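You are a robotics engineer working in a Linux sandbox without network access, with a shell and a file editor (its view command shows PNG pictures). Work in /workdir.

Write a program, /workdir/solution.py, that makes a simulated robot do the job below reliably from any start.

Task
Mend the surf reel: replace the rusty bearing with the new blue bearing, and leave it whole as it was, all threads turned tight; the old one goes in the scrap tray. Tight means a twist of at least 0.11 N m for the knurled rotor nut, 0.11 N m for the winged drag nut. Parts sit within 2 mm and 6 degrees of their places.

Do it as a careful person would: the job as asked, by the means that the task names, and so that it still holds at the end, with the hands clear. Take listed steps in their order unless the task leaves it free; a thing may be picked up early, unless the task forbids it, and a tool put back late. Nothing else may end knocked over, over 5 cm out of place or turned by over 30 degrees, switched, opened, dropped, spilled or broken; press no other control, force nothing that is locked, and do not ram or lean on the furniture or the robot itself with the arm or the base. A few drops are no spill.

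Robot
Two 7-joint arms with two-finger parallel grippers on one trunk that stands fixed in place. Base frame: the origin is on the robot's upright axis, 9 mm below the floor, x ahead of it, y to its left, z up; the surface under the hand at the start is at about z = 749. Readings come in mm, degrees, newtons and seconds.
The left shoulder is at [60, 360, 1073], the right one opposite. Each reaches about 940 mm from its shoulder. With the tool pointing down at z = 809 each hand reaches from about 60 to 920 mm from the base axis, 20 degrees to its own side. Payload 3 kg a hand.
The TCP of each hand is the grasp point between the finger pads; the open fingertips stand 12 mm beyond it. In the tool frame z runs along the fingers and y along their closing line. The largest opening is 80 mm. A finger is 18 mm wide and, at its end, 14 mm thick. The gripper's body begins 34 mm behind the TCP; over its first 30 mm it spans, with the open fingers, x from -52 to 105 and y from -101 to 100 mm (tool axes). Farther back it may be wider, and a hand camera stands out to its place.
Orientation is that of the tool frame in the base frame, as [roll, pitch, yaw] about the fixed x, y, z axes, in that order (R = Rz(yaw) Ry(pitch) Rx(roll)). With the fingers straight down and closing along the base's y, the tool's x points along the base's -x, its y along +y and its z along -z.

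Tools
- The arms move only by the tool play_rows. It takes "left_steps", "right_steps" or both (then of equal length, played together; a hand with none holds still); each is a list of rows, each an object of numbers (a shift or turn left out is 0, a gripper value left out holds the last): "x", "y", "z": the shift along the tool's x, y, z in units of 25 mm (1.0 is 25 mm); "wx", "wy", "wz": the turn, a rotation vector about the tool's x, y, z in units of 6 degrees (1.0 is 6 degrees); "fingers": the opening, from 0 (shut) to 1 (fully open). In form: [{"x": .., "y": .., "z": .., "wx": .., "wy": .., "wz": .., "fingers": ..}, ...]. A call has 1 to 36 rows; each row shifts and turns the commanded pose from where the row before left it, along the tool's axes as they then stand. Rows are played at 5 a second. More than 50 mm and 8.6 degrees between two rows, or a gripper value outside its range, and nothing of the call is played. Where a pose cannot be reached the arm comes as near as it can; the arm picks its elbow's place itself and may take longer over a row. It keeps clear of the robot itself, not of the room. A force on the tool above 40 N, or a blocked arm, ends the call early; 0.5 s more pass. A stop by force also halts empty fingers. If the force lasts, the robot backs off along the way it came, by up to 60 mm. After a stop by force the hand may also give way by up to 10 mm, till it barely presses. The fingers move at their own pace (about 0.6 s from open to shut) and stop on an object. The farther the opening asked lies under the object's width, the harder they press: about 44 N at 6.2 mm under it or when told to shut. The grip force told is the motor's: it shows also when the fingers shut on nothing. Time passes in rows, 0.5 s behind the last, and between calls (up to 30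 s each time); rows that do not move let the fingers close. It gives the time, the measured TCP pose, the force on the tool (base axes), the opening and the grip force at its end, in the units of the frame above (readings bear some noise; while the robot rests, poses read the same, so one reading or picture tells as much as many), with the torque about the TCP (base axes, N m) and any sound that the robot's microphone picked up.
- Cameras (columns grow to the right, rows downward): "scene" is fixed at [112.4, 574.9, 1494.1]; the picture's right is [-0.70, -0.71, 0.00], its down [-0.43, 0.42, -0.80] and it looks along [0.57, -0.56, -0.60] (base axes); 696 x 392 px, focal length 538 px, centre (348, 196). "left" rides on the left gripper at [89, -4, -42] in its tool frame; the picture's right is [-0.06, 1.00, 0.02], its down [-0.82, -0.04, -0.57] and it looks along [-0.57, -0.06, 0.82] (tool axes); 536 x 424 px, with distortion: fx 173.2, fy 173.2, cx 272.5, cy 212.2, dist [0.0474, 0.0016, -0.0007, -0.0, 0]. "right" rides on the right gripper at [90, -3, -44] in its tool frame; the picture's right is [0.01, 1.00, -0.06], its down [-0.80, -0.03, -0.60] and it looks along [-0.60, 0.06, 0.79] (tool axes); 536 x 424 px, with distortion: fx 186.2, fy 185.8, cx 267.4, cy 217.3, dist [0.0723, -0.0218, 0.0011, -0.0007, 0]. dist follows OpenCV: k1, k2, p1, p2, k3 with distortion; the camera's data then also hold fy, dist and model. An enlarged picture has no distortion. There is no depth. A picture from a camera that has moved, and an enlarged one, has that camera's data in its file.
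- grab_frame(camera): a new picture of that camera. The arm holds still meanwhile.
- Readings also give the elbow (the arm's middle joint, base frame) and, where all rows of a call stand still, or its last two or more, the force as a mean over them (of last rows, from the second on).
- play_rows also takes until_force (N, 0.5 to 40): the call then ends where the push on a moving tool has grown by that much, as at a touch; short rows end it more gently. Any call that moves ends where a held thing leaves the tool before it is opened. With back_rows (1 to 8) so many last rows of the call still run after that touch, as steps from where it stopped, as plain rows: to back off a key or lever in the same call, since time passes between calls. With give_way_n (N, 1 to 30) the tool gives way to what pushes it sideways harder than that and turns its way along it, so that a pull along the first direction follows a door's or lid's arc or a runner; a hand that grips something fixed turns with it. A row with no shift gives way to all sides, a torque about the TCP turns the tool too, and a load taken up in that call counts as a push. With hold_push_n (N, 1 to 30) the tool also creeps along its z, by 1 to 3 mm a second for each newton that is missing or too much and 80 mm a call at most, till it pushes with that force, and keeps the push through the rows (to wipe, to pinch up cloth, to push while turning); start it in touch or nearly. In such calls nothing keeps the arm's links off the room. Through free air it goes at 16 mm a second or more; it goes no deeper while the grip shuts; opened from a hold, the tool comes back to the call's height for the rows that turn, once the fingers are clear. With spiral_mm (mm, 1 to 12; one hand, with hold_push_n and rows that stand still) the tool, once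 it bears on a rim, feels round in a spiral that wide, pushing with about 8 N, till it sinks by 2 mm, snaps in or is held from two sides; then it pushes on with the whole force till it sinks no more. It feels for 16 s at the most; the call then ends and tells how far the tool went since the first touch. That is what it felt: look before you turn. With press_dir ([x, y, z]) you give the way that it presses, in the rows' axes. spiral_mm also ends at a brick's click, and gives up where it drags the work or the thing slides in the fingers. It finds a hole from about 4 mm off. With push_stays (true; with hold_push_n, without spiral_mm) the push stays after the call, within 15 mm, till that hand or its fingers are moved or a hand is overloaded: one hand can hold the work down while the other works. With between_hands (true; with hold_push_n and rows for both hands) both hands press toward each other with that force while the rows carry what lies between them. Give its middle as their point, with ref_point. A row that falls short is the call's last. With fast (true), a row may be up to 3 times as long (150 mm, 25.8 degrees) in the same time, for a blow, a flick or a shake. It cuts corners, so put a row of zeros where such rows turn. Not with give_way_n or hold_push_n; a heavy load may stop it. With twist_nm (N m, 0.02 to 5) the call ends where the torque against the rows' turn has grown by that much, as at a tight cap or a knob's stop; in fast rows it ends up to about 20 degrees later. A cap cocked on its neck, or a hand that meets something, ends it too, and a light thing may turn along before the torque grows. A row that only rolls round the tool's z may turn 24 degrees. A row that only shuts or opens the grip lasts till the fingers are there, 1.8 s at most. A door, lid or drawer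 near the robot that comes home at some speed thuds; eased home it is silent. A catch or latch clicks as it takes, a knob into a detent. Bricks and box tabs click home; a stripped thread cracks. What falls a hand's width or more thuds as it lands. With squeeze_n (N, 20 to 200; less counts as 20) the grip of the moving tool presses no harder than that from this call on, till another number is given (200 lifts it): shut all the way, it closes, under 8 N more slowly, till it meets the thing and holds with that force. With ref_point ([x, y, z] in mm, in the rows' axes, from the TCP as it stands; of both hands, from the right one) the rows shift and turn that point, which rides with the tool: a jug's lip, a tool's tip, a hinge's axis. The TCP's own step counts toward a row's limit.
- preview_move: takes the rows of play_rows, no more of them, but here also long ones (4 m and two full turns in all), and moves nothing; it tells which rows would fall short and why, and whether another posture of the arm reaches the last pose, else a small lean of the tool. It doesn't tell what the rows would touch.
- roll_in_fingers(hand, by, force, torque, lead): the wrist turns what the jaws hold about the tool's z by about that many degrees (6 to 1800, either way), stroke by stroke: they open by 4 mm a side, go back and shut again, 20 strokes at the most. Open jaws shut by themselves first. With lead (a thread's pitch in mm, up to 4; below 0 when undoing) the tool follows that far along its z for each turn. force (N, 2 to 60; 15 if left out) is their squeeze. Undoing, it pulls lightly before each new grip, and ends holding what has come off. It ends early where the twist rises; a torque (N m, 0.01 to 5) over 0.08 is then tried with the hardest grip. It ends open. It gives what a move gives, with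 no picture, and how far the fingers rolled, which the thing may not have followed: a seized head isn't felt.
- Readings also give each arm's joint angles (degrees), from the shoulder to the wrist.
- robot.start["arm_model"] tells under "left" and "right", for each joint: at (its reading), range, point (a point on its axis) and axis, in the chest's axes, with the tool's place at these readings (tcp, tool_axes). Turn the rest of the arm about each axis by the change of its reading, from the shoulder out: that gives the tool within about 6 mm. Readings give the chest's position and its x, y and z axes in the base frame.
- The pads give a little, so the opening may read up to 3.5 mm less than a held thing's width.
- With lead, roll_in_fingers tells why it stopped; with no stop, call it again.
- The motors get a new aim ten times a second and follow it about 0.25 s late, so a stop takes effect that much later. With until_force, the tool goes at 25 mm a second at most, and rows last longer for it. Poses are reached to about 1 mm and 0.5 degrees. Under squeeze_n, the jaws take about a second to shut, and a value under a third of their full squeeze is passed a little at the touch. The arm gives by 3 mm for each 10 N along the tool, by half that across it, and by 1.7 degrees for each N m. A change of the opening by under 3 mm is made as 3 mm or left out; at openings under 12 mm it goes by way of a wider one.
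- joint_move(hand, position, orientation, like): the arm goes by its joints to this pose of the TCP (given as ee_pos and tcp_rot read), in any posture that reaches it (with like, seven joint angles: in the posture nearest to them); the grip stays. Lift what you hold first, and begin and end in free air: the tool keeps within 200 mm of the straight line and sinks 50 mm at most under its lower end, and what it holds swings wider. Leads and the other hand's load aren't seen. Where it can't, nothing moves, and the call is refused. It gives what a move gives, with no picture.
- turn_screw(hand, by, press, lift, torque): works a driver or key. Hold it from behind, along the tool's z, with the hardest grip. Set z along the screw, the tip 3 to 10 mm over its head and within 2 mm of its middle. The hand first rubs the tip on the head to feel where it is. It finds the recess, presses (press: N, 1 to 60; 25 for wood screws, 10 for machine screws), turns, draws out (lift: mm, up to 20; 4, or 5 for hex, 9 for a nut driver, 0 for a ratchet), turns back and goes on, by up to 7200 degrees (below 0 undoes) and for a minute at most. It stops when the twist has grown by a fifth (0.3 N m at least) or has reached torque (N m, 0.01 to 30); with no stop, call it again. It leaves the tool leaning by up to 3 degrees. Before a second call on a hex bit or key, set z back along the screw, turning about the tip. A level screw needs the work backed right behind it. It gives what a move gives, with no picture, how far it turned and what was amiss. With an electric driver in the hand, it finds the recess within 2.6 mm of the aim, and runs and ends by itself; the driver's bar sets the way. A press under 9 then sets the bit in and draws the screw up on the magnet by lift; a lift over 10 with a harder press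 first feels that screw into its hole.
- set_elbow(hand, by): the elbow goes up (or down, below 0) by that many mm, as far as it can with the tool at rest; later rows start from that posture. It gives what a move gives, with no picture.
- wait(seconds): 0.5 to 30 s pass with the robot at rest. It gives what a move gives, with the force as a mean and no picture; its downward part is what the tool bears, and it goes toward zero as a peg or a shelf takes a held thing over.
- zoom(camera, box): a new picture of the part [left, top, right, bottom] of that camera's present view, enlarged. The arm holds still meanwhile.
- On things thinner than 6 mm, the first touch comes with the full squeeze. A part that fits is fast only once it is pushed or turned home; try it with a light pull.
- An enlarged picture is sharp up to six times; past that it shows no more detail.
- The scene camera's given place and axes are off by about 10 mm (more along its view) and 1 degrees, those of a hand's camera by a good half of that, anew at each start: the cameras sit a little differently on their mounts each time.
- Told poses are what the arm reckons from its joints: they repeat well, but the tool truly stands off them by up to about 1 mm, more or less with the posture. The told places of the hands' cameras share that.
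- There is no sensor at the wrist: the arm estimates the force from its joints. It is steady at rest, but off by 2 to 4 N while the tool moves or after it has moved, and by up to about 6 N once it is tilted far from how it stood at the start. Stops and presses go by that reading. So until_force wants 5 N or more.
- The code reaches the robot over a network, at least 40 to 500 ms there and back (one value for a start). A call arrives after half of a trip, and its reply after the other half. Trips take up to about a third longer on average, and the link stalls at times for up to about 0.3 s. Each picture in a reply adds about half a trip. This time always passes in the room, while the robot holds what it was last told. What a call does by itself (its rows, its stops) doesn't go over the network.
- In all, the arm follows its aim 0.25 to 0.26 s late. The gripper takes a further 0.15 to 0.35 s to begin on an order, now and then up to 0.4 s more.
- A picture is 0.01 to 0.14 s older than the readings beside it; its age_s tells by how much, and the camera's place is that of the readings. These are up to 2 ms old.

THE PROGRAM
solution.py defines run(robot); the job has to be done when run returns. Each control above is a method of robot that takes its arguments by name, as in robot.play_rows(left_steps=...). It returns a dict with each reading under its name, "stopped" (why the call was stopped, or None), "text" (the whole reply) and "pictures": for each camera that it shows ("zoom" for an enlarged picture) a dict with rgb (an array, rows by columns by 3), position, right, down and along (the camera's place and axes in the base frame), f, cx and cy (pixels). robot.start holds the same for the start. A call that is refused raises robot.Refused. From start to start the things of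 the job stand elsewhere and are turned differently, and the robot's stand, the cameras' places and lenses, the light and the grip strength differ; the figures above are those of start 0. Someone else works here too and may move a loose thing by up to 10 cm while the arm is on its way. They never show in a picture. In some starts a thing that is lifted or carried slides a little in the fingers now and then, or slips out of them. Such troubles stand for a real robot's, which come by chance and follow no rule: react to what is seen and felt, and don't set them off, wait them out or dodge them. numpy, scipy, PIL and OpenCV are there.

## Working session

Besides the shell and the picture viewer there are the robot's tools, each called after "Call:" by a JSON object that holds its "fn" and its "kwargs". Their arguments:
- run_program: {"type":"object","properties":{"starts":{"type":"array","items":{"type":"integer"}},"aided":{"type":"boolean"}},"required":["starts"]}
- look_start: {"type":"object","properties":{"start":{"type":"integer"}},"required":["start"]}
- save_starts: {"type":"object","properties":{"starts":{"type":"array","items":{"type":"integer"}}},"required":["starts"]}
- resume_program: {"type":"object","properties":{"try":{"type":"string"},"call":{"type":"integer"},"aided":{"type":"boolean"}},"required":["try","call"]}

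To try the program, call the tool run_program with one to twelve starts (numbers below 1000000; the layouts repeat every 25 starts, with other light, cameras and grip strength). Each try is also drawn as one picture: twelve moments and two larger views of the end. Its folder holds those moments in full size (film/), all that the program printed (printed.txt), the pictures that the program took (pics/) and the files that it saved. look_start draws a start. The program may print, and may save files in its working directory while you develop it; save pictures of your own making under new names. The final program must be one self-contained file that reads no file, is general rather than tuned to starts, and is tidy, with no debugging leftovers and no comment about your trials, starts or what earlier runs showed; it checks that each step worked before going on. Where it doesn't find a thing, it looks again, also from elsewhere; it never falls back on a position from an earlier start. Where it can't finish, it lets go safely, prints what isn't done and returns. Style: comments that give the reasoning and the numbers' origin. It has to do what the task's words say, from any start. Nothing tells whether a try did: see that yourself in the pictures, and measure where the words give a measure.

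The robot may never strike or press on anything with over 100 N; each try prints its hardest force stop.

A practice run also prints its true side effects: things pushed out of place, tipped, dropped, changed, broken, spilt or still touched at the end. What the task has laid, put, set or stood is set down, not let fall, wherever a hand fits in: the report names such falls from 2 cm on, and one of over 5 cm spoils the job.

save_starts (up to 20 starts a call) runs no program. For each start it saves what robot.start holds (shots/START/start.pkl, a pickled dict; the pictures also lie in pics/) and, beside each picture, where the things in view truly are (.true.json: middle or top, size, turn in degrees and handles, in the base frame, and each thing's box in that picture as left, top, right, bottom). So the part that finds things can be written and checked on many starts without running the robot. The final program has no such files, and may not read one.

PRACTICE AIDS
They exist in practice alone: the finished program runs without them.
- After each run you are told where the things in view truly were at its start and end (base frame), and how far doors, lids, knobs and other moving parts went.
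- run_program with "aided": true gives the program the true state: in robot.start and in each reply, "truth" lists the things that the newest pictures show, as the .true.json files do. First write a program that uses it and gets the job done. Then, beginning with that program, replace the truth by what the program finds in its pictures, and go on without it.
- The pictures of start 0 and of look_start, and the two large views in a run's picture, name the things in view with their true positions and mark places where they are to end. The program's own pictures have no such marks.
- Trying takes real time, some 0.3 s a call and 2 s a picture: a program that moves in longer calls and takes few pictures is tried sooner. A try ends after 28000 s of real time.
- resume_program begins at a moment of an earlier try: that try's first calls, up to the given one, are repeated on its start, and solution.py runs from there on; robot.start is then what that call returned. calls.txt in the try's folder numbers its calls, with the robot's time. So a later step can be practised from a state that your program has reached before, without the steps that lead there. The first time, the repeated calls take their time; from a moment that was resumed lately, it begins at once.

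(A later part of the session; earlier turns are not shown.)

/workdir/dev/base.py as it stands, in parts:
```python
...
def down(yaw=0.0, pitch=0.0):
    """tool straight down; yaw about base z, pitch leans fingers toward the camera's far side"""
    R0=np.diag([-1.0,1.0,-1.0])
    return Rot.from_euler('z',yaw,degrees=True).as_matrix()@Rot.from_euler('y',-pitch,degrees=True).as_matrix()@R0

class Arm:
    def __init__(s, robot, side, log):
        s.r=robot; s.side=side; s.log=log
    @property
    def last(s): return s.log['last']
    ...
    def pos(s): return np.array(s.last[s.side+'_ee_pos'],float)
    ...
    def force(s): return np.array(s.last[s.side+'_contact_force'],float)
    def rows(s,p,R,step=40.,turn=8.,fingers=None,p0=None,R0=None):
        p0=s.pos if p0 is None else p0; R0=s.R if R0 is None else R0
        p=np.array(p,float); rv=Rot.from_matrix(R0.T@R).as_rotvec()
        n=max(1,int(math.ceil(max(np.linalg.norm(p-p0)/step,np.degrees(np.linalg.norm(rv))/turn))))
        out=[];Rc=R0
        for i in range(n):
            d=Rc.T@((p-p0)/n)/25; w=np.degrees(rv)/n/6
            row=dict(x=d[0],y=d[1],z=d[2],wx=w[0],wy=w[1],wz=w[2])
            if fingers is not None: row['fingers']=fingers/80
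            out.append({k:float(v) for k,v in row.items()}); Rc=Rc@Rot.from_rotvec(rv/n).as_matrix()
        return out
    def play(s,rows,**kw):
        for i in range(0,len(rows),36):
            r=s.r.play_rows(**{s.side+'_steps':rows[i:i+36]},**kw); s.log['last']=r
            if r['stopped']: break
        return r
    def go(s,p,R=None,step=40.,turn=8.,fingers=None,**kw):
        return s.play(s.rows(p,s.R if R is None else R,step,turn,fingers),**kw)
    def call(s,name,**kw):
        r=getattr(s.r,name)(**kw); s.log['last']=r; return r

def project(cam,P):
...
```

Call:
{"fn": "run_program", "kwargs": {"starts": [0], "aided": true}}

```text
start 0: the program ran to its end; ended at 5 s after 11 calls; force stops 0; side effects: none; picture: runs/005_start0/film.png
truly, at the start (base frame, mm): blue bearing middle [453.0, 65.0, 754.0], turned -21.0 degrees; surf reel rotor middle [607.0, 84.0, 861.0], turned -89.0 degrees; surf reel spool middle [599.0, 84.0, 881.0], turned -89.0 degrees; winged drag nut middle [599.0, 84.0, 915.0], turned -89.0 degrees; scrap tray top [666.0, -88.0, 753.0], turned -97.0 degrees
truly, at the end (base frame, mm): blue bearing middle [453.0, 65.0, 754.0], turned -21.0 degrees; surf reel rotor middle [607.0, 84.0, 861.0], turned -89.0 degrees; surf reel spool middle [599.0, 84.0, 881.0], turned -89.0 degrees; winged drag nut middle [599.0, 84.0, 915.0], turned -89.0 degrees; scrap tray top [666.0, -88.0, 753.0], turned -97.0 degrees; surf reel leaflet middle [905.0, 20.0, 881.0], turned -78.0 degrees; scrap tray middle [666.0, -88.0, 760.0], turned -97.0 degrees; red pawl middle [530.0, 432.0, 753.0], turned -20.0 degrees; wooden grip middle [516.0, 518.0, 761.0], turned -71.0 degrees; red pawl middle [571.0, 435.0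, 753.0], turned -19.0 degrees
[{'name': 'blue bearing', 'centre': [453.0, 65.0, 754.0], 'size': [22.0, 22.0, 11.0], 'yaw': -21.0, 'tilt': 0, 'foot_top_z': [749.0, 760.0]}, {'name': 'surf reel rotor', 'centre': [607.0, 84.0, 861.0], 'size': [80.0, 64.0, 56.0], 'yaw': -89.0, 'tilt': 0, 'foot_top_z': [833.0, 889.0]}, {'name': 'surf reel spool', 'centre': [599.0, 84.0, 881.0], 'size': [57.0, 57.0, 49.0], 'yaw': -89.0, 'tilt': 0, 'foot_top_z': [857.0, 906.0]}, {'name': 'winged drag nut', 'centre': [599.0, 84.0, 915.0], 'size': [34.0, 34.0, 19.0], 'yaw': -89.0, 'tilt': 0, 'foot_top_z': [905.0, 924.0]}, {'name': 'scrap tray', 'top': [666.0, -88.0, 753.0], 'size': [92.0, 72.0], 'yaw': -97.0}, {'name': 'surf reel leaflet', 'centre': [905.0, 20.0, 881.0], 'size': [420.0, 193.0, 265.0], 'yaw': -78.0, 'tilt': 0, 'foot_top_z': [749.0, 1014.0]}, {'name': 'scrap tray', 'centre': [666.0, -88.0, 760.0], 'size': [100.0, 80.0, 22.0], 'yaw': -97.0, 'tilt': 0, 'foot_top_z': [749.0, 771.0]}, {'name': 'red pawl', 'centre': [530.0, 432.0, 753.0], 'size': [16.0, 12.0, 8.0], 'yaw': -20.0, 'tilt': 0, 'foot_top_z': [749.0, 757.0]}, {'name': 'wooden grip', 'centre': [516.0, 518.0, 761.0], 'size': [15.0, 15.0, 25.0], 'yaw': -71.0, 'tilt': 0, 'foot_top_z': [749.0, 774.0]}, {'name': 'red pawl', 'centre': [571.0, 435.0, 753.0], 'size': [16.0, 12.0, 8.0], 'yaw': -19.0, 'tilt': 0, 'foot_top_z': [749.0, 757.0]}]
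```

```bash
cd /workdir; ls runs runs/005_start0/pics; cat > dev/mont.py <<'E'
import sys
from PIL import Image
# usage: mont.py out cols rot scale files...
out,cols,rot,sc=sys.argv[1],int(sys.argv[2]),int(sys.argv[3]),float(sys.argv[4])
ims=[Image.open(f).convert('RGB').rotate(rot,expand=True) for f in sys.argv[5:]]
ims=[i.resize((int(i.width*sc),int(i.height*sc)),Image.LANCZOS) for i in ims]
w=max(i.width for i in ims);h=max(i.height for i in ims)
M=Image.new('RGB',(w*cols,h*((len(ims)+cols-1)//cols)))
for k,i in enumerate(ims): M.paste(i,(k%cols*w,k//cols*h))
M.save(out)
E
python3 dev/mont.py pics/m.png 3 180 1 runs/005_start0/pics/003_right.png runs/005_start0/pics/*zoom.png
```

```text
runs:
002_start1
003_start0
004_start0
005_start0

runs/005_start0/pics:
000_left.json
000_left.png
000_right.json
000_right.png
000_scene.json
000_scene.png
003_right.json
003_right.png
004_zoom.json
004_zoom.png
005_zoom.json
005_zoom.png
006_zoom.json
006_zoom.png
007_zoom.json
007_zoom.png
008_zoom.json
008_zoom.png
009_zoom.json
009_zoom.png
010_zoom.json
010_zoom.png
012_zoom.json
012_zoom.png
```

View /workdir/pics/m.png

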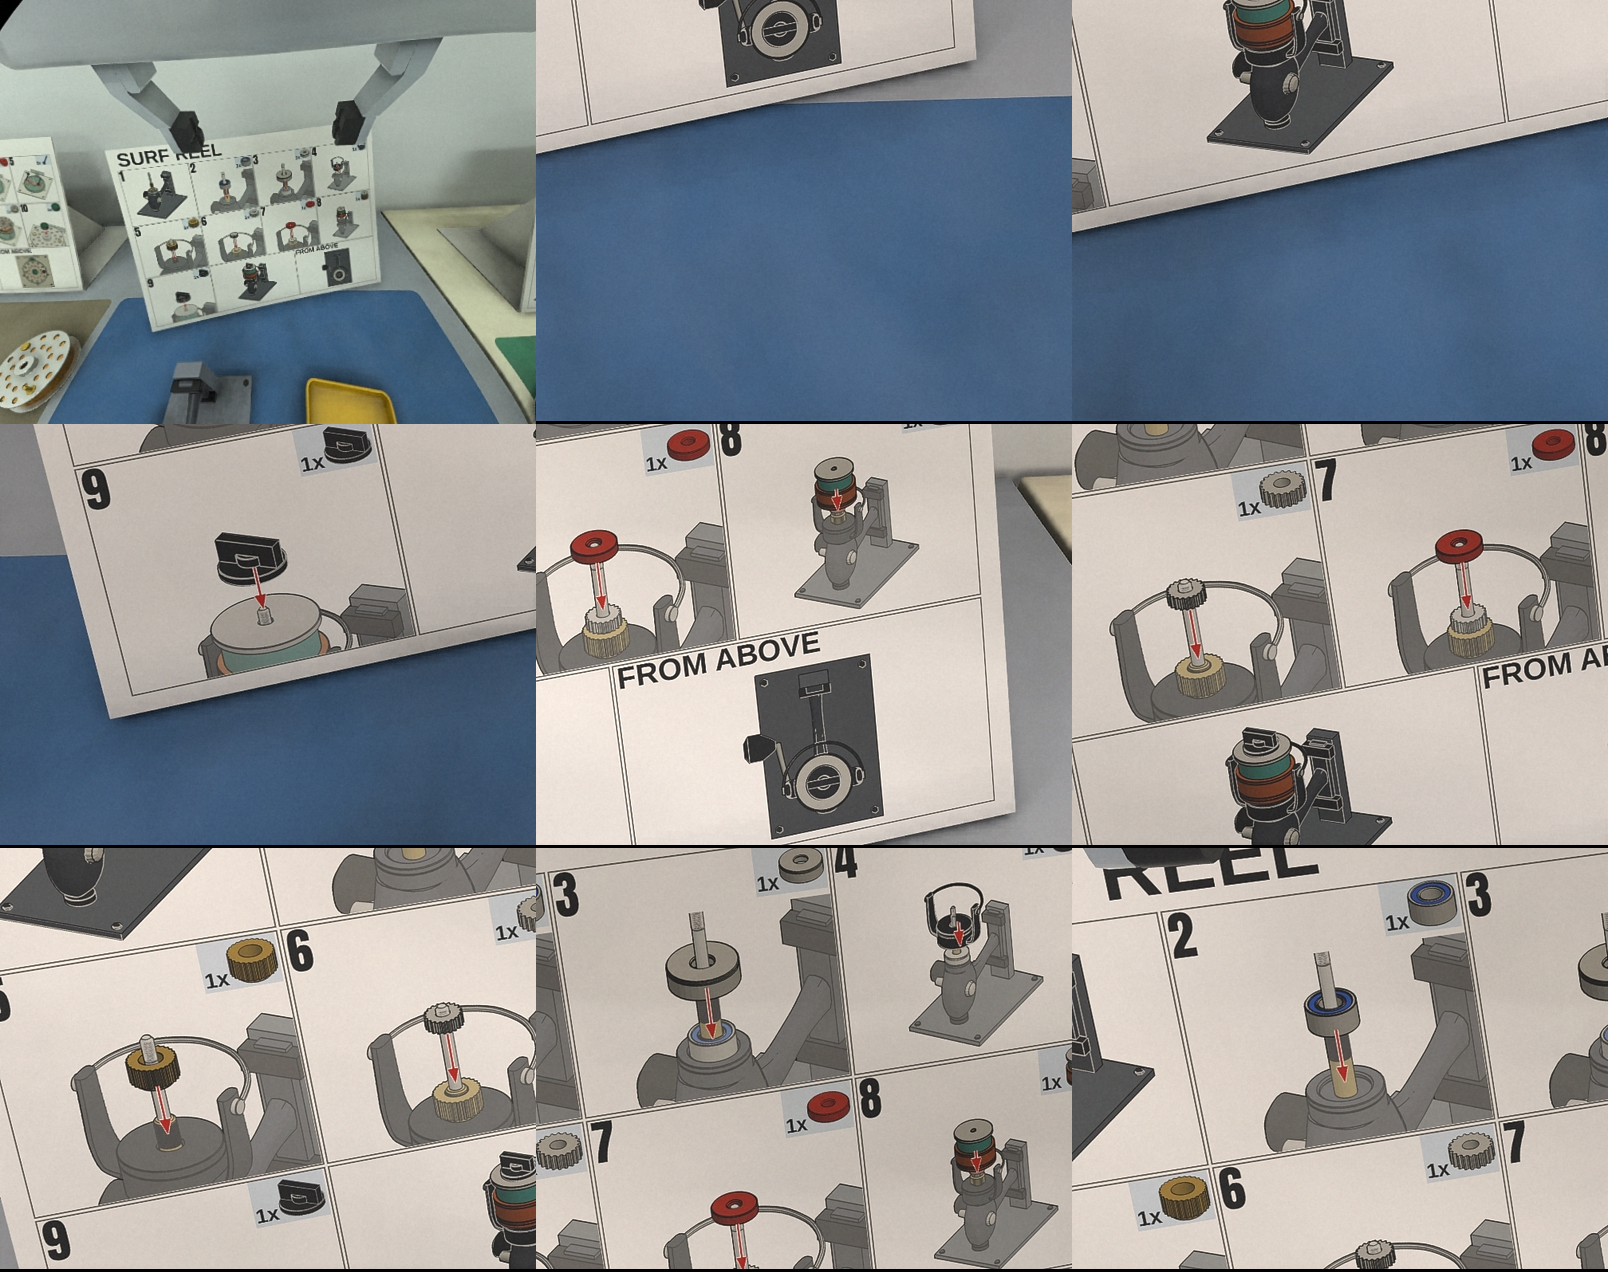

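```bash
cd /workdir; cat >> dev/base.py <<'E'

def zoom_at(robot,side,cam,P,half):
    """zoom on point P with half-width half (px)"""
    u,v=project(cam,P)[0]
    return robot.zoom(camera=side,box=[int(u-half),int(v-half*0.79),int(u+half),int(v+half*0.79)])
def camnow(arm,cam0,p0,R0):
    c=dict(cam0);R=arm.R@R0.T
    c['position']=arm.pos+R@(np.array(cam0['position'])-p0)
    for k in('right','down','along'):c[k]=R@np.array(cam0[k])
    return c
E
cat > dev/e1.py <<'E'
def run(robot):
    log={'last':robot.start}
    L=Arm(robot,'left',log);Rr=Arm(robot,'right',log)
    cR=(robot.start['pictures']['right'],Rr.pos,Rr.R)
    r=L.go([599,84,1000],down())
    # right hand looks from -y side
    R=down(90,55)
    print(robot.preview_move(right_steps=Rr.rows([599,-60,1020],R,step=400,turn=200))['text'])
    r=Rr.go([599,-110,1100],down(90,30));print(r['text'])
    r=Rr.go([599,-80,1020],R);print(r['text'])
    r=robot.grab_frame(camera='right')
    cam=r['pictures']['right']
    zoom_at(robot,'right',cam,[599,84,1030],110)
    zoom_at(robot,'right',cam,[599,84,870],60)
    r=robot.grab_frame(camera='left')
    r=L.go([599,84,1000],down(90));print(r['text'])
    zoom_at(robot,'right',cam,[599,84,1030],130)
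    r=L.go([599,84,1000],down(90),fingers=20);print(r['text'])
    L.play([{}]*3)
    zoom_at(robot,'right',cam,[599,84,1010],50)
    r=robot.grab_frame(camera='scene')
E
cat dev/base.py dev/e1.py > solution.py
```

```text
(no output)
```

Call:
{"fn": "run_program", "kwargs": {"starts": [0], "aided": true}}

```text
start 0: the program ran to its end; ended at 12 s after 14 calls; force stops 0; side effects: none; picture: runs/006_start0/film.png
truly, at the start (base frame, mm): blue bearing middle [453.0, 65.0, 754.0], turned -21.0 degrees; surf reel rotor middle [607.0, 84.0, 861.0], turned -89.0 degrees; surf reel spool middle [599.0, 84.0, 881.0], turned -89.0 degrees; winged drag nut middle [599.0, 84.0, 915.0], turned -89.0 degrees; scrap tray top [666.0, -88.0, 753.0], turned -97.0 degrees
truly, at the end (base frame, mm): blue bearing middle [453.0, 65.0, 754.0], turned -21.0 degrees; surf reel rotor middle [607.0, 84.0, 861.0], turned -89.0 degrees; surf reel spool middle [599.0, 84.0, 881.0], turned -89.0 degrees; winged drag nut middle [599.0, 84.0, 915.0], turned -89.0 degrees; scrap tray top [666.0, -88.0, 753.0], turned -97.0 degrees; scrap tray middle [666.0, -88.0, 760.0], turned -97.0 degrees; surf reel leaflet middle [905.0, 20.0, 881.0], turned -78.0 degrees; pawl spring middle [619.0, 333.0, 753.0], turned -167.0 degrees; fly reel spool middle [717.0, 354.0, 769.0], turned -131.0 degrees; gear cover middle [655.0, -363.0, 768.0], turned -112.0 degrees; red pawl middle [571.0, 435.0, 753.0], turned -19.0 degrees; red pawl middle [530.0, 432.0, 753.0], turned -20.0 degrees; pawl spring middle [636.0, 432.0, 753.0], turned -160.0 degrees
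ht_joint angles: [15.7, 2.4, 2.2, 115.4, 34.6, 57.3, -89.8]
right_elbow: [151.0, -330.9, 1385.0]
right joints allow a turn about the tool's z of: [200.0, -110.0]
chest position: [-0.3, -0.0, 1073.1]
chest axes: [[1.0, 0.0, 0.0003], [0.0, 1.0, 0.0], [-0.0003, 0.0, 1.0]]
clock: 6.4
left_ee_pos: [598.2, 84.4, 1000.1]
left_tcp_rot: [180.0, 0.0, -180.0]
left_contact_force: [-1.1, 1.6, -0.2]
left_torque: [-0.37, 0.02, 0.1]
left_width: 80.0
left_grasp_force: 0.1
left_joint angles: [15.6, 14.1, 12.2, 111.3, -3.6, 55.0, 29.5]
left_elbow: [205.0, 301.0, 1359.9]
right_ee_pos: [600.2, -79.6, 1019.6]
right_tcp_rot: [-179.8, 54.8, -90.1]
right_contact_force: [-0.2, -0.7, 0.0]
right_torque: [0.15, -0.06, -0.04]
right_width: 80.0
right_grasp_force: 0.0
right_joint angles: [12.4, 11.0, 4.3, 120.6, 70.1, 55.4, -120.1]
right_elbow: [196.0, -324.0, 1368.0]
right joints allow a turn about the tool's z of: [240.0, -90.0]
chest position: [-0.2, 0.1, 1073.1]
chest axes: [[1.0, 0.0, 0.0002], [0.0, 1.0, -0.0001], [-0.0002, 0.0001, 1.0]]
clock: 9.7
left_ee_pos: [599.6, 84.4, 999.8]
left_tcp_rot: [179.9, 0.0, -89.9]
left_contact_force: [-0.3, -0.4, 1.7]
left_torque: [-0.08, 0.15, 0.18]
left_width: 80.0
left_grasp_force: 0.1
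left_joint angles: [24.2, 14.0, 3.1, 111.1, -0.9, 55.0, 117.8]
left_elbow: [201.1, 292.1, 1360.1]
right_ee_pos: [599.8, -79.8, 1019.3]
right_tcp_rot: [-180.0, 54.7, -90.3]
right_contact_force: [0.6, -1.1, -0.3]
right_torque: [0.1, -0.07, 0.07]
right_width: 80.0
right_grasp_force: 0.1
right_joint angles: [12.5, 10.9, 4.3, 120.7, 69.9, 55.4, -119.9]
right_elbow: [196.0, -324.0, 1368.0]
left joints allow a turn about the tool's z of: [360.0, 0.0]
chest position: [0.0, -0.0, 1073.1]
chest axes: [[1.0, 0.0, 0.0], [0.0, 1.0, 0.0], [0.0, 0.0, 1.0]]
clock: 11.1
left_ee_pos: [598.6, 83.4, 999.7]
left_tcp_rot: [180.0, 0.0, -90.0]
left_contact_force: [-0.5, 0.2, 1.8]
left_torque: [-0.1, 0.15, 0.13]
left_width: 19.5
left_grasp_force: 0.1
left_joint angles: [24.2, 13.9, 3.1, 111.2, -0.9, 55.0, 117.8]
left_elbow: [199.9, 292.1, 1359.9]
right_ee_pos: [599.9, -79.9, 1019.3]
right_tcp_rot: [-180.0, 54.7, -90.3]
right_contact_force: [0.5, -1.1, -0.4]
right_torque: [0.1, -0.07, 0.07]
right_width: 80.0
right_grasp_force: 0.1
right_joint angles: [12.5, 10.9, 4.3, 120.7, 69.9, 55.4, -119.9]
right_elbow: [196.0, -324.0, 1368.0]
left joints allow a turn about the tool's z of: [360.0, 0.0]
chest position: [0.0, -0.0, 1073.1]
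chest axes: [[1.0, 0.0, 0.0], [0.0, 1.0, 0.0], [0.0, 0.0, 1.0]]
```

```bash
cd /workdir; ls runs/006_start0/pics/*.png; python3 dev/mont.py pics/m.png 3 180 1 $(ls runs/006_start0/pics/*.png | grep -v 000_ | grep -v scene)
```

```text
runs/006_start0/pics/000_left.png
runs/006_start0/pics/000_right.png
runs/006_start0/pics/000_scene.png
runs/006_start0/pics/006_right.png
runs/006_start0/pics/007_zoom.png
runs/006_start0/pics/008_zoom.png
runs/006_start0/pics/009_left.png
runs/006_start0/pics/011_zoom.png
runs/006_start0/pics/015_zoom.png
runs/006_start0/pics/016_scene.png
```

View /workdir/pics/m.png

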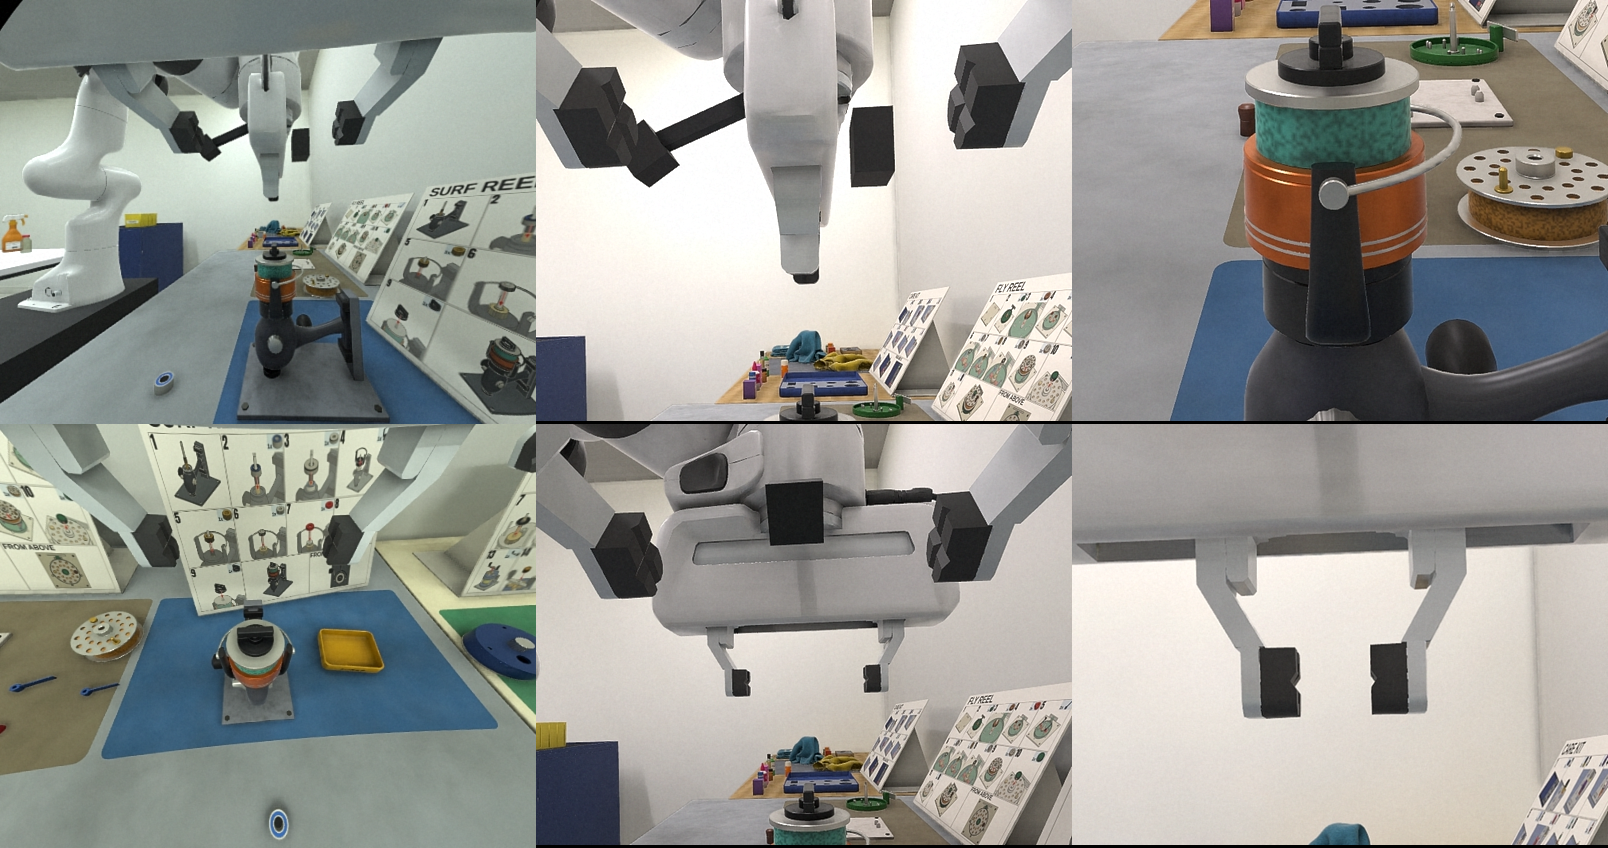

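```bash
cd /workdir; cat >> dev/base.py <<'E'
def st(a,tag=''):
    r=a.last;s=a.side
    print(f"{tag} t={r['clock']} p={r[s+'_ee_pos']} rot={r[s+'_tcp_rot']} F={r[s+'_contact_force']} T={r[s+'_torque']} w={r[s+'_width']} g={r[s+'_grasp_force']} j7={r[s+'_joint angles'][6]} stop={r['stopped']}")
    known=('clock','left_','right_','chest ','left joints','right joints')
    for l in r['text'].split('\n'):
        if not l.startswith(known): print('     |',l)
def tr(r,names=None):
    for t in r.get('truth') or []:
        if any(k in t['name'] for k in ('pawl','leaflet','fly','gear cover','gear bridge','tray','wooden','bronze')): continue
        if names and not any(n in t['name'] for n in names): continue
        print('     T',t['name'],t.get('centre'),t['size'],t['yaw'],t.get('tilt'),t.get('foot_top_z'))
def setup(robot):
    log={'last':robot.start}
    if 'left_ee_pos' not in robot.start: log['last']=robot.wait(seconds=0.5)
    return Arm(robot,'left',log),Arm(robot,'right',log)
def snap(robot,side,P,half,names=None):
    c=robot.grab_frame(camera=side)['pictures'][side]
    r=zoom_at(robot,side,c,P,half); tr(r,names); return r
E
cat > dev/e1.py <<'E'
def run(robot):
    L,Rr=setup(robot)
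    L.go([599,84,1000],down(-89),fingers=40)
    Rr.go([599,-110,1100],down(90,30))
    Rr.go([599,-110,990],down(90,55));st(Rr)
    L.go([599,84,928],down(-89),fingers=40);st(L)
    snap(robot,'right',[599,84,905],35)
    L.play([{'fingers':0}]*2,squeeze_n=30);st(L,'grip')
    for k in range(3):
        L.play([{'wz':-2.5}]*4);st(L,'turn')
    snap(robot,'right',[599,84,905],35)
E
cat dev/base.py dev/e1.py > solution.py
```

```text
(no output)
```

Call:
{"fn": "run_program", "kwargs": {"starts": [0], "aided": true}}

```text
start 0: the program ran to its end; ended at 16 s after 12 calls; force stops 0; side effects: surf knob is still touched; picture: runs/007_start0/film.png
truly, at the start (base frame, mm): blue bearing middle [453.0, 65.0, 754.0], turned -21.0 degrees; surf reel rotor middle [607.0, 84.0, 861.0], turned -89.0 degrees; surf reel spool middle [599.0, 84.0, 881.0], turned -89.0 degrees; winged drag nut middle [599.0, 84.0, 915.0], turned -89.0 degrees; scrap tray top [666.0, -88.0, 753.0], turned -97.0 degrees
truly, at the end (base frame, mm): blue bearing middle [453.0, 65.0, 754.0], turned -21.0 degrees; surf reel rotor middle [607.0, 84.0, 861.0], turned -89.0 degrees; surf reel spool middle [599.0, 84.0, 881.0], turned -88.0 degrees; winged drag nut middle [599.0, 84.0, 915.0], turned 79.0 degrees; scrap tray top [666.0, -88.0, 753.0], turned -97.0 degrees; scrap tray middle [666.0, -88.0, 760.0], turned -97.0 degrees; pawl spring middle [619.0, 333.0, 753.0], turned -167.0 degrees; surf reel leaflet middle [905.0, 20.0, 881.0], turned -78.0 degrees; fly reel spool middle [717.0, 354.0, 769.0], turned -131.0 degrees; gear cover middle [655.0, -363.0, 768.0], turned -112.0 degrees; red pawl middle [571.0, 435.0, 753.0], turned -19.0 degrees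; red pawl middle [530.0, 432.0, 753.0], turned -20.0 degrees; pawl spring middle [636.0, 432.0, 753.0], turned -160.0 degrees; gear bridge middle [445.0, -410.0, 786.0], turned -110.0 degrees
 t=7.9 p=[598.6, -110.5, 989.4] rot=[179.9, 55.2, -90.1] F=[-0.8, -3.2, -0.9] T=[0.31, -0.21, -0.07] w=80.0 g=0.0 j7=-125.2 stop=None
 t=8.8 p=[598.3, 83.9, 928.0] rot=[180.0, 0.1, 91.0] F=[-0.9, 0.0, 2.0] T=[-0.14, 0.07, 0.23] w=40.0 g=0.1 j7=-57.8 stop=None
     T blue bearing [453.0, 65.0, 754.0] [22.0, 22.0, 11.0] -21.0 0 [749.0, 760.0]
     T surf reel rotor [607.0, 84.0, 861.0] [80.0, 64.0, 56.0] -89.0 0 [833.0, 889.0]
     T surf reel spool [599.0, 84.0, 881.0] [57.0, 57.0, 49.0] -89.0 0 [857.0, 906.0]
     T winged drag nut [599.0, 84.0, 915.0] [34.0, 34.0, 19.0] -89.0 0 [905.0, 924.0]
grip t=11.7 p=[599.1, 84.4, 927.6] rot=[180.0, 0.1, 91.0] F=[0.4, -0.4, 1.1] T=[0.16, 0.12, 0.08] w=12.6 g=23.1 j7=-57.7 stop=None
turn t=13.2 p=[599.0, 84.5, 927.4] rot=[-180.0, 0.2, 150.9] F=[0.0, 0.5, 0.7] T=[0.02, 0.08, 0.06] w=12.8 g=24.3 j7=-0.4 stop=None
turn t=14.5 p=[598.9, 84.3, 927.6] rot=[-180.0, 0.2, -149.1] F=[-0.1, 0.1, 0.6] T=[-0.03, 0.13, 0.19] w=12.8 g=24.7 j7=57.2 stop=None
turn t=15.9 p=[599.0, 84.2, 927.7] rot=[180.0, 0.3, -89.0] F=[0.9, 1.4, 1.5] T=[-0.16, 0.23, 0.1] w=12.8 g=24.6 j7=114.8 stop=None
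     T blue bearing [453.0, 65.0, 754.0] [22.0, 22.0, 11.0] -21.0 0 [749.0, 760.0]
     T surf reel rotor [607.0, 84.0, 861.0] [80.0, 64.0, 56.0] -89.0 0 [833.0, 889.0]
     T surf reel spool [599.0, 84.0, 881.0] [57.0, 57.0, 49.0] -88.0 0 [857.0, 906.0]
     T winged drag nut [599.0, 84.0, 915.0] [34.0, 34.0, 19.0] 78.0 0 [906.0, 925.0]
```

```bash
cd /workdir; cat > dev/m.sh <<'E'
#!/bin/bash
# montage of zooms of newest run: m.sh [cols] [scale] [pattern]
d=$(ls -d /workdir/runs/* | tail -1)
python3 /workdir/dev/mont.py /workdir/pics/m.png ${1:-3} 180 ${2:-1} $(ls $d/pics/*${3:-zoom}*.png); echo $d; ls $d/pics/*${3:-zoom}*.png | xargs -n1 basename | tr '\n' ' '
E
chmod +x dev/m.sh; dev/m.sh 2; cat runs/007_start0/calls.txt
```

```text
/workdir/runs/007_start0
007_zoom.png 014_zoom.png 1 3.3 s play_rows
2 6.3 s play_rows
3 7.9 s play_rows
4 8.8 s play_rows
5 8.9 s grab_frame
6 9.0 s zoom
7 11.7 s play_rows
8 13.2 s play_rows
9 14.5 s play_rows
10 15.9 s play_rows
11 16.0 s grab_frame
12 16.1 s zoom
```

View /workdir/pics/m.png

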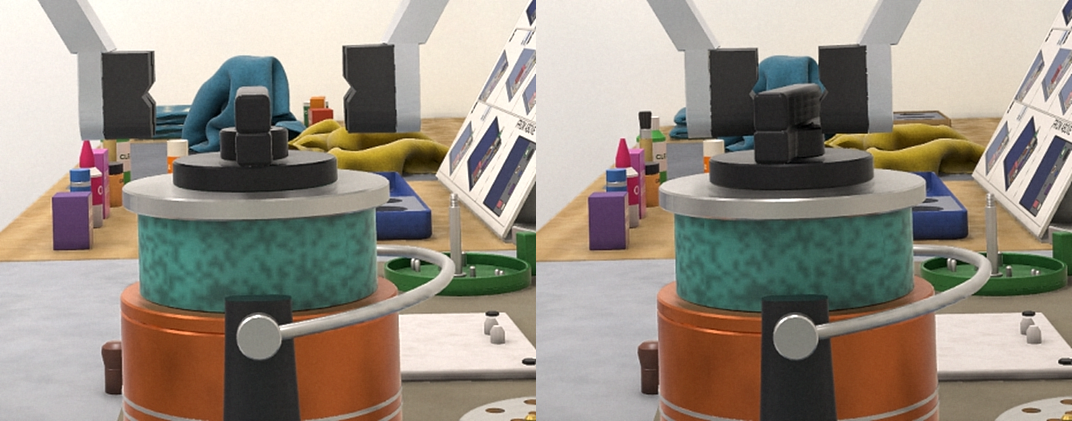

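```bash
cd /workdir; cat > dev/e1.py <<'E'
def run(robot):
    L,Rr=setup(robot)
    yaw=79
    z=930.5
    for k in range(10):
        L.play([{'fingers':.55}]*2)
        L.go([599,84,z],down(yaw-180 if yaw>0 else yaw),turn=8) if k==0 else L.play([{'wz':3.75}]*8)
        L.play([{'fingers':0}]*2,squeeze_n=30);st(L,'grip')
        L.play([{'wz':-3.75,'z':-1/8/25}]*8);st(L,'turn')
        z0=L.pos[2]
        L.play([{'z':-1/25}]*3+[{}]*2);st(L,'pull')
        tr(robot.grab_frame(camera='right'),['wing'])
        if L.force[2]>-3.5: break
        L.play([{'z':3/25}])
    L.go(L.pos+[0,0,20]);
    snap(robot,'right',[599,84,915],35)
E
cat dev/base.py dev/e1.py > solution.py
```

```text
(no output)
```

Call:
{"fn": "resume_program", "kwargs": {"try": "007_start0", "call": 10, "aided": true}}

```text
start 0: the program ran to its end; ended at 26 s after 9 calls; force stops 0; side effects: none; picture: runs/008_start0/film.png
truly, at the start (base frame, mm): blue bearing middle [453.0, 65.0, 754.0], turned -21.0 degrees; surf reel rotor middle [607.0, 84.0, 861.0], turned -89.0 degrees; surf reel spool middle [599.0, 84.0, 881.0], turned -89.0 degrees; winged drag nut middle [599.0, 84.0, 915.0], turned -89.0 degrees; scrap tray top [666.0, -88.0, 753.0], turned -97.0 degrees
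truly, at the end (base frame, mm): blue bearing middle [453.0, 65.0, 754.0], turned -21.0 degrees; surf reel rotor middle [607.0, 84.0, 861.0], turned -89.0 degrees; surf reel spool middle [599.0, 84.0, 881.0], turned -88.0 degrees; winged drag nut middle [599.0, 84.0, 916.0], turned 134.0 degrees; scrap tray top [666.0, -88.0, 753.0], turned -97.0 degrees; scrap tray middle [666.0, -88.0, 760.0], turned -97.0 degrees; pawl spring middle [619.0, 333.0, 753.0], turned -167.0 degrees; surf reel leaflet middle [905.0, 20.0, 881.0], turned -78.0 degrees; gear cover middle [655.0, -363.0, 768.0], turned -112.0 degrees; fly reel spool middle [717.0, 354.0, 769.0], turned -131.0 degrees; red pawl middle [571.0, 435.0, 753.0], turned -19.0 degrees; red pawl middle [530.0, 432.0, 753.0], turned -20.0 degrees; pawl spring middle [636.0, 432.0, 753.0], turned -160.0 degrees; gear bridge middle [445.0, -410.0, 786.0], turned -110.0 degrees
grip t=23.1 p=[598.6, 84.6, 928.0] rot=[-179.9, 0.1, -46.3] F=[0.7, 2.7, 1.1] T=[-0.16, 0.18, 0.02] w=12.8 g=27.6 j7=118.5 stop=None
turn t=23.8 p=[598.6, 84.6, 928.0] rot=[-179.9, 0.1, -46.3] F=[1.0, 2.8, 1.0] T=[-0.17, 0.21, 0.02] w=12.8 g=27.8 j7=118.5 stop=None
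     | left hand out of reach, approached as far as the arm can: row 1 (row 1: joint 7 at its end (1 is at the shoulder); short by 0.0 mm and 22.0 degrees)
pull t=24.7 p=[598.6, 84.3, 930.4] rot=[-179.7, 0.0, -46.3] F=[-1.4, 1.9, 1.8] T=[-0.13, 0.01, 0.2] w=6.6 g=35.5 j7=118.5 stop=stopped in row 3 (left hand): the held thing left the tool; the commanded pose is now the measured one
     | stopped in row 3 (left hand): the held thing left the tool; the commanded pose is now the measured one
     T winged drag nut [599.0, 84.0, 916.0] [34.0, 34.0, 19.0] 134.0 0 [906.0, 925.0]
     T blue bearing [453.0, 65.0, 754.0] [22.0, 22.0, 11.0] -21.0 0 [749.0, 760.0]
     T surf reel rotor [607.0, 84.0, 861.0] [80.0, 64.0, 56.0] -89.0 0 [833.0, 889.0]
     T surf reel spool [599.0, 84.0, 881.0] [57.0, 57.0, 49.0] -88.0 0 [857.0, 906.0]
     T winged drag nut [599.0, 84.0, 916.0] [34.0, 34.0, 19.0] 134.0 0 [906.0, 925.0]
```

```bash
cd /workdir; cat > dev/e1.py <<'E'
def run(robot):
    L,Rr=setup(robot)
    L.play([{'fingers':.55}]*2+[{'z':-2.5/25}])
    L.play([{'wz':13/6}])
    for k in range(10):
        L.play([{'fingers':.55}]*2+[{'wz':3.75}]*8)
        L.play([{'fingers':0}]*2,squeeze_n=30);st(L,'grip')
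        L.play([{'wz':-3.75,'z':-1/8/25}]*8);st(L,'turn')
        z0=L.pos[2]
        L.play([{'z':-1/25}]*2+[{}]*2);st(L,'pull')
        tr(robot.grab_frame(camera='right'),['wing'])
        if L.force[2]>-2.5: break
        L.play([{'z':2/25}])
    L.go(L.pos+[0,0,20]);
    snap(robot,'right',[599,84,915],35)
E
cat dev/base.py dev/e1.py > solution.py
```

```text
(no output)
```

Call:
{"fn": "resume_program", "kwargs": {"try": "007_start0", "call": 10, "aided": true}}

```text
start 0: the program ran to its end; ended at 60 s after 28 calls; force stops 0; side effects: none; picture: runs/009_start0/film.png
truly, at the start (base frame, mm): blue bearing middle [453.0, 65.0, 754.0], turned -21.0 degrees; surf reel rotor middle [607.0, 84.0, 861.0], turned -89.0 degrees; surf reel spool middle [599.0, 84.0, 881.0], turned -89.0 degrees; winged drag nut middle [599.0, 84.0, 915.0], turned -89.0 degrees; scrap tray top [666.0, -88.0, 753.0], turned -97.0 degrees
truly, at the end (base frame, mm): blue bearing middle [453.0, 65.0, 754.0], turned -21.0 degrees; surf reel rotor middle [607.0, 84.0, 861.0], turned -89.0 degrees; surf reel spool middle [599.0, 84.0, 881.0], turned -88.0 degrees; winged drag nut middle [599.0, 84.0, 917.0], turned 78.0 degrees; scrap tray top [666.0, -88.0, 753.0], turned -97.0 degrees; scrap tray middle [666.0, -88.0, 760.0], turned -97.0 degrees; pawl spring middle [619.0, 333.0, 753.0], turned -167.0 degrees; surf reel leaflet middle [905.0, 20.0, 881.0], turned -78.0 degrees; fly reel spool middle [717.0, 354.0, 769.0], turned -131.0 degrees; red pawl middle [571.0, 435.0, 753.0], turned -19.0 degrees; red pawl middle [530.0, 432.0, 753.0], turned -20.0 degrees; pawl spring middle [636.0, 432.0, 753.0], turned -160.0 degrees; gear bridge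 middle [445.0, -410.0, 786.0], turned -110.0 degrees
grip t=23.4 p=[599.0, 84.5, 930.4] rot=[-180.0, -0.1, 78.1] F=[-1.5, 0.5, 0.0] T=[-0.04, 0.03, -0.08] w=6.1 g=39.9 j7=-69.5 stop=None
turn t=25.5 p=[598.8, 84.2, 930.8] rot=[179.9, 0.0, -101.5] F=[-1.3, -0.5, 0.2] T=[-0.1, -0.02, 0.16] w=6.1 g=39.8 j7=102.4 stop=None
pull t=26.9 p=[598.8, 84.2, 930.8] rot=[179.9, 0.0, -101.9] F=[-0.4, -0.5, -5.5] T=[-0.09, 0.04, 0.14] w=6.1 g=39.5 j7=102.0 stop=None
     T winged drag nut [599.0, 84.0, 916.0] [34.0, 34.0, 19.0] -102.0 0 [906.0, 925.0]
grip t=33.1 p=[598.8, 84.3, 930.9] rot=[179.8, -0.2, 77.9] F=[-2.2, 0.8, 1.4] T=[-0.3, -0.27, 0.0] w=6.1 g=39.3 j7=-69.8 stop=None
turn t=35.3 p=[598.9, 84.2, 931.6] rot=[179.8, 0.1, -101.8] F=[-2.3, -0.9, 0.7] T=[-0.02, -0.09, 0.24] w=6.1 g=39.9 j7=102.7 stop=None
pull t=36.7 p=[598.9, 84.2, 931.6] rot=[179.8, 0.1, -102.1] F=[-1.5, -1.1, -4.9] T=[-0.01, -0.08, 0.25] w=6.1 g=38.9 j7=102.4 stop=None
     T winged drag nut [599.0, 84.0, 916.0] [34.0, 34.0, 19.0] 78.0 0 [907.0, 926.0]
grip t=42.9 p=[598.8, 84.0, 931.9] rot=[179.8, -0.2, 77.8] F=[-0.1, 0.9, -0.2] T=[-0.19, 0.02, 0.08] w=6.1 g=38.8 j7=-70.0 stop=None
turn t=45.0 p=[598.9, 84.5, 932.3] rot=[-180.0, 0.1, -101.6] F=[-2.3, -0.2, 3.2] T=[-0.13, -0.09, 0.02] w=6.1 g=38.0 j7=102.8 stop=None
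pull t=46.4 p=[598.9, 84.5, 932.3] rot=[180.0, 0.1, -102.1] F=[-0.9, -1.2, -3.2] T=[-0.1, -0.09, 0.09] w=6.1 g=38.9 j7=102.4 stop=None
     T winged drag nut [599.0, 84.0, 917.0] [34.0, 34.0, 19.0] -102.0 0 [907.0, 926.0]
grip t=55.2 p=[598.8, 84.3, 933.3] rot=[179.9, -0.1, 77.9] F=[-1.5, 2.3, 2.7] T=[-0.2, 0.18, -0.02] w=5.9 g=26.9 j7=-70.5 stop=None
turn t=57.5 p=[598.9, 84.6, 933.8] rot=[180.0, 0.1, -102.1] F=[0.0, 0.9, 0.9] T=[-0.14, 0.14, -0.02] w=5.9 g=27.3 j7=102.2 stop=None
pull t=58.8 p=[598.9, 84.6, 933.8] rot=[179.9, 0.1, -102.2] F=[-0.3, 0.4, -1.8] T=[-0.11, 0.12, -0.01] w=5.9 g=26.5 j7=102.1 stop=None
     T winged drag nut [599.0, 84.0, 917.0] [34.0, 34.0, 19.0] 78.0 0 [908.0, 927.0]
     T blue bearing [453.0, 65.0, 754.0] [22.0, 22.0, 11.0] -21.0 0 [749.0, 760.0]
     T surf reel rotor [607.0, 84.0, 861.0] [80.0, 64.0, 56.0] -89.0 0 [833.0, 889.0]
     T surf reel spool [599.0, 84.0, 881.0] [57.0, 57.0, 49.0] -88.0 0 [857.0, 906.0]
     T winged drag nut [599.0, 84.0, 917.0] [34.0, 34.0, 19.0] 78.0 0 [908.0, 927.0]
```

```bash
cd /workdir; tail -8 runs/009_start0/calls.txt; cat > dev/e1.py <<'E'
def run(robot):
    L,Rr=setup(robot)
    L.play([{'z':2/25}])
    for k in range(14):
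        L.play([{'fingers':.55}]*2+[{'wz':3.75}]*8+[{'fingers':0}]+[{'wz':-3.75,'z':-.5/8/25}]*8,squeeze_n=30);st(L,'turn')
        z0=L.pos[2]
        L.play([{'z':-1.5/25}]*2+[{}]*2);st(L,'pull')
        tr(robot.grab_frame(camera='right'),['wing'])
        if L.pos[2]-z0>2: break
        L.play([{'z':3/25}])
    L.go(L.pos+[0,0,20]);
    snap(robot,'right',[599,84,915],35)
    snap(robot,'left',L.pos,60)
E
cat dev/base.py dev/e1.py > solution.py
```

```text
31 51.4 s play_rows
32 55.2 s play_rows
33 57.5 s play_rows
34 58.8 s play_rows
35 58.9 s grab_frame
36 59.8 s play_rows
37 59.9 s grab_frame
38 60.0 s zoom
```

Call:
{"fn": "resume_program", "kwargs": {"try": "009_start0", "call": 35, "aided": true}}

```text
start 0: the program ran to its end; ended at 131 s after 37 calls; force stops 0; side effects: surf knob is still touched; picture: runs/010_start0/film.png
truly, at the start (base frame, mm): blue bearing middle [453.0, 65.0, 754.0], turned -21.0 degrees; surf reel rotor middle [607.0, 84.0, 861.0], turned -89.0 degrees; surf reel spool middle [599.0, 84.0, 881.0], turned -89.0 degrees; winged drag nut middle [599.0, 84.0, 915.0], turned -89.0 degrees; scrap tray top [666.0, -88.0, 753.0], turned -97.0 degrees
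truly, at the end (base frame, mm): blue bearing middle [453.0, 65.0, 754.0], turned -21.0 degrees; surf reel rotor middle [607.0, 84.0, 861.0], turned -89.0 degrees; surf reel spool middle [599.0, 84.0, 881.0], turned -88.0 degrees; winged drag nut middle [598.0, 84.0, 945.0], turned 78.0 degrees; scrap tray top [666.0, -88.0, 753.0], turned -97.0 degrees; scrap tray middle [666.0, -88.0, 760.0], turned -97.0 degrees; pawl spring middle [619.0, 333.0, 753.0], turned -167.0 degrees; surf reel leaflet middle [905.0, 20.0, 881.0], turned -78.0 degrees; gear cover middle [655.0, -363.0, 768.0], turned -112.0 degrees; fly reel spool middle [717.0, 354.0, 769.0], turned -131.0 degrees; red pawl middle [571.0, 435.0, 753.0], turned -19.0 degrees; red pawl middle [530.0, 432.0, 753.0], turned -20.0 degrees; gear bridge middle [445.0, -410.0, 786.0], turned -110.0 degrees
 919.0] [34.0, 34.0, 19.0] -102.0 0 [909.0, 928.0]
turn t=93.2 p=[599.3, 84.4, 936.3] rot=[179.8, 0.0, -102.1] F=[1.7, 0.4, 1.0] T=[-0.19, 0.2, 0.02] w=5.9 g=27.1 j7=102.1 stop=None
pull t=94.6 p=[599.3, 84.4, 936.3] rot=[179.8, 0.0, -102.3] F=[2.2, -0.3, -7.5] T=[-0.21, 0.19, 0.01] w=5.9 g=27.0 j7=101.9 stop=None
     T winged drag nut [599.0, 84.0, 919.0] [34.0, 34.0, 19.0] 78.0 0 [910.0, 929.0]
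turn t=102.1 p=[598.9, 84.6, 937.3] rot=[179.9, 0.2, -101.8] F=[2.2, 1.1, 2.0] T=[0.01, 0.01, 0.06] w=5.9 g=27.1 j7=102.4 stop=None
pull t=103.4 p=[598.9, 84.6, 937.3] rot=[179.9, 0.2, -101.8] F=[4.2, -0.1, -4.2] T=[-0.01, -0.06, 0.04] w=5.9 g=27.2 j7=102.4 stop=None
     T winged drag nut [599.0, 84.0, 920.0] [34.0, 34.0, 19.0] -102.0 0 [910.0, 929.0]
turn t=110.9 p=[598.9, 83.8, 937.8] rot=[180.0, 0.0, -101.7] F=[-1.3, 0.9, -0.9] T=[-0.27, 0.01, 0.03] w=5.9 g=27.2 j7=102.9 stop=None
pull t=112.2 p=[598.9, 83.8, 937.8] rot=[179.9, 0.0, -101.9] F=[-0.7, 0.6, -9.2] T=[-0.28, -0.01, 0.07] w=5.9 g=26.7 j7=102.7 stop=None
     T winged drag nut [599.0, 84.0, 920.0] [34.0, 34.0, 19.0] 78.0 0 [911.0, 930.0]
turn t=119.7 p=[598.9, 84.4, 939.0] rot=[180.0, 0.1, -101.8] F=[2.1, 3.4, 0.8] T=[-0.02, 0.08, -0.13] w=5.9 g=26.8 j7=102.6 stop=None
pull t=121.0 p=[598.9, 84.3, 939.0] rot=[180.0, 0.1, -101.8] F=[4.1, 1.9, -5.1] T=[-0.05, 0.0, -0.12] w=5.9 g=27.4 j7=102.6 stop=None
     T winged drag nut [599.0, 84.0, 921.0] [34.0, 34.0, 19.0] -102.0 0 [911.0, 930.0]
turn t=128.7 p=[598.5, 84.4, 939.6] rot=[180.0, 0.0, -102.0] F=[-0.3, 1.1, 1.6] T=[-0.21, 0.13, 0.17] w=5.9 g=26.9 j7=102.1 stop=None
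pull t=130.1 p=[598.8, 84.2, 943.1] rot=[180.0, 0.0, -102.0] F=[-0.9, 1.0, 0.4] T=[-0.21, 0.08, 0.12] w=5.9 g=27.3 j7=102.2 stop=None
     T winged drag nut [599.0, 84.0, 925.0] [34.0, 34.0, 19.0] 78.0 0 [915.0, 934.0]
     T blue bearing [453.0, 65.0, 754.0] [22.0, 22.0, 11.0] -21.0 0 [749.0, 760.0]
     T surf reel rotor [607.0, 84.0, 861.0] [80.0, 64.0, 56.0] -89.0 0 [833.0, 889.0]
     T surf reel spool [599.0, 84.0, 881.0] [57.0, 57.0, 49.0] -88.0 0 [857.0, 906.0]
     T winged drag nut [598.0, 84.0, 945.0] [34.0, 34.0, 19.0] 78.0 0 [935.0, 955.0]
     T blue bearing [453.0, 65.0, 754.0] [22.0, 22.0, 11.0] -21.0 0 [749.0, 760.0]
     T surf reel rotor [607.0, 84.0, 861.0] [80.0, 64.0, 56.0] -89.0 0 [833.0, 889.0]
     T surf reel spool [599.0, 84.0, 881.0] [57.0, 57.0, 49.0] -88.0 0 [857.0, 906.0]
     T winged drag nut [598.0, 84.0, 945.0] [34.0, 34.0, 19.0] 78.0 0 [935.0, 955.0]
```

```bash
cd /workdir; tail -3 runs/010_start0/calls.txt; python3 - <<'E'
s=open('dev/base.py').read()
s=s.replace('''        s.r=robot; s.side=side; s.log=log
''','''        s.r=robot; s.side=side; s.log=log; s.sync()
    def sync(s): s.cp=s.pos; s.cR=s.R
''')
s=s.replace("p0=s.pos if p0 is None else p0; R0=s.R if R0 is None else R0","p0=s.cp if p0 is None else p0; R0=s.cR if R0 is None else R0")
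s=s.replace('''            if r['stopped']: break
''','''            for q in rows[i:i+36]:
                s.cp=s.cp+s.cR@np.array([q.get(k,0) for k in 'xyz'])*25
                s.cR=s.cR@Rot.from_rotvec(np.radians(6*np.array([q.get(k,0) for k in ('wx','wy','wz')]))).as_matrix()
            if r['stopped'] or 'out of reach' in r['text'] or kw.get('hold_push_n') or kw.get('give_way_n'): s.sync()
            if r['stopped']: break
''')
s=s.replace("s.R if R is None else R,step","s.cR if R is None else R,step")
s=s.replace("s.log['last']=r; return r","s.log['last']=r; s.sync(); return r")
open('dev/base.py','w').write(s)
E
cat > dev/e1.py <<'E'
def run(robot):
    L,Rr=setup(robot)
    L.go([599,84,1000],down(0))
    L.go([560,200,950]);L.go([560,200,790])
    L.go([560,200,760],step=5,until_force=6);st(L,'down')
    L.play([{'fingers':.5}]*2);L.go([560,200,980],fingers=80)
    L.go([599,84,980]);L.go([599,84,908])
    L.play([{'fingers':0}],squeeze_n=30);st(L,'grip')
    snap(robot,'right',[599,84,895],45,['spool'])
    L.go([599,84,918],step=3);st(L,'lift')
    L.go([599,84,985],step=15);st(L,'lift')
    snap(robot,'right',[599,84,935],60,['spool'])
    L.go([500,200,985]);L.go([490,200,820])
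    L.go([490,200,780],step=5,until_force=6);st(L,'down')
    L.play([{'fingers':1}]*2);L.go([490,200,980],fingers=80)
    snap(robot,'right',[599,84,870],50)
    zoom_at(robot,'right',robot.grab_frame(camera='right')['pictures']['right'],[599,84,865],25)
    L.go([599,84,980]);
    snap(robot,'left',[599,84,870],50)
E
cat dev/base.py dev/e1.py > solution.py
```

```text
70 131.1 s zoom
71 131.2 s grab_frame
72 131.3 s zoom
```

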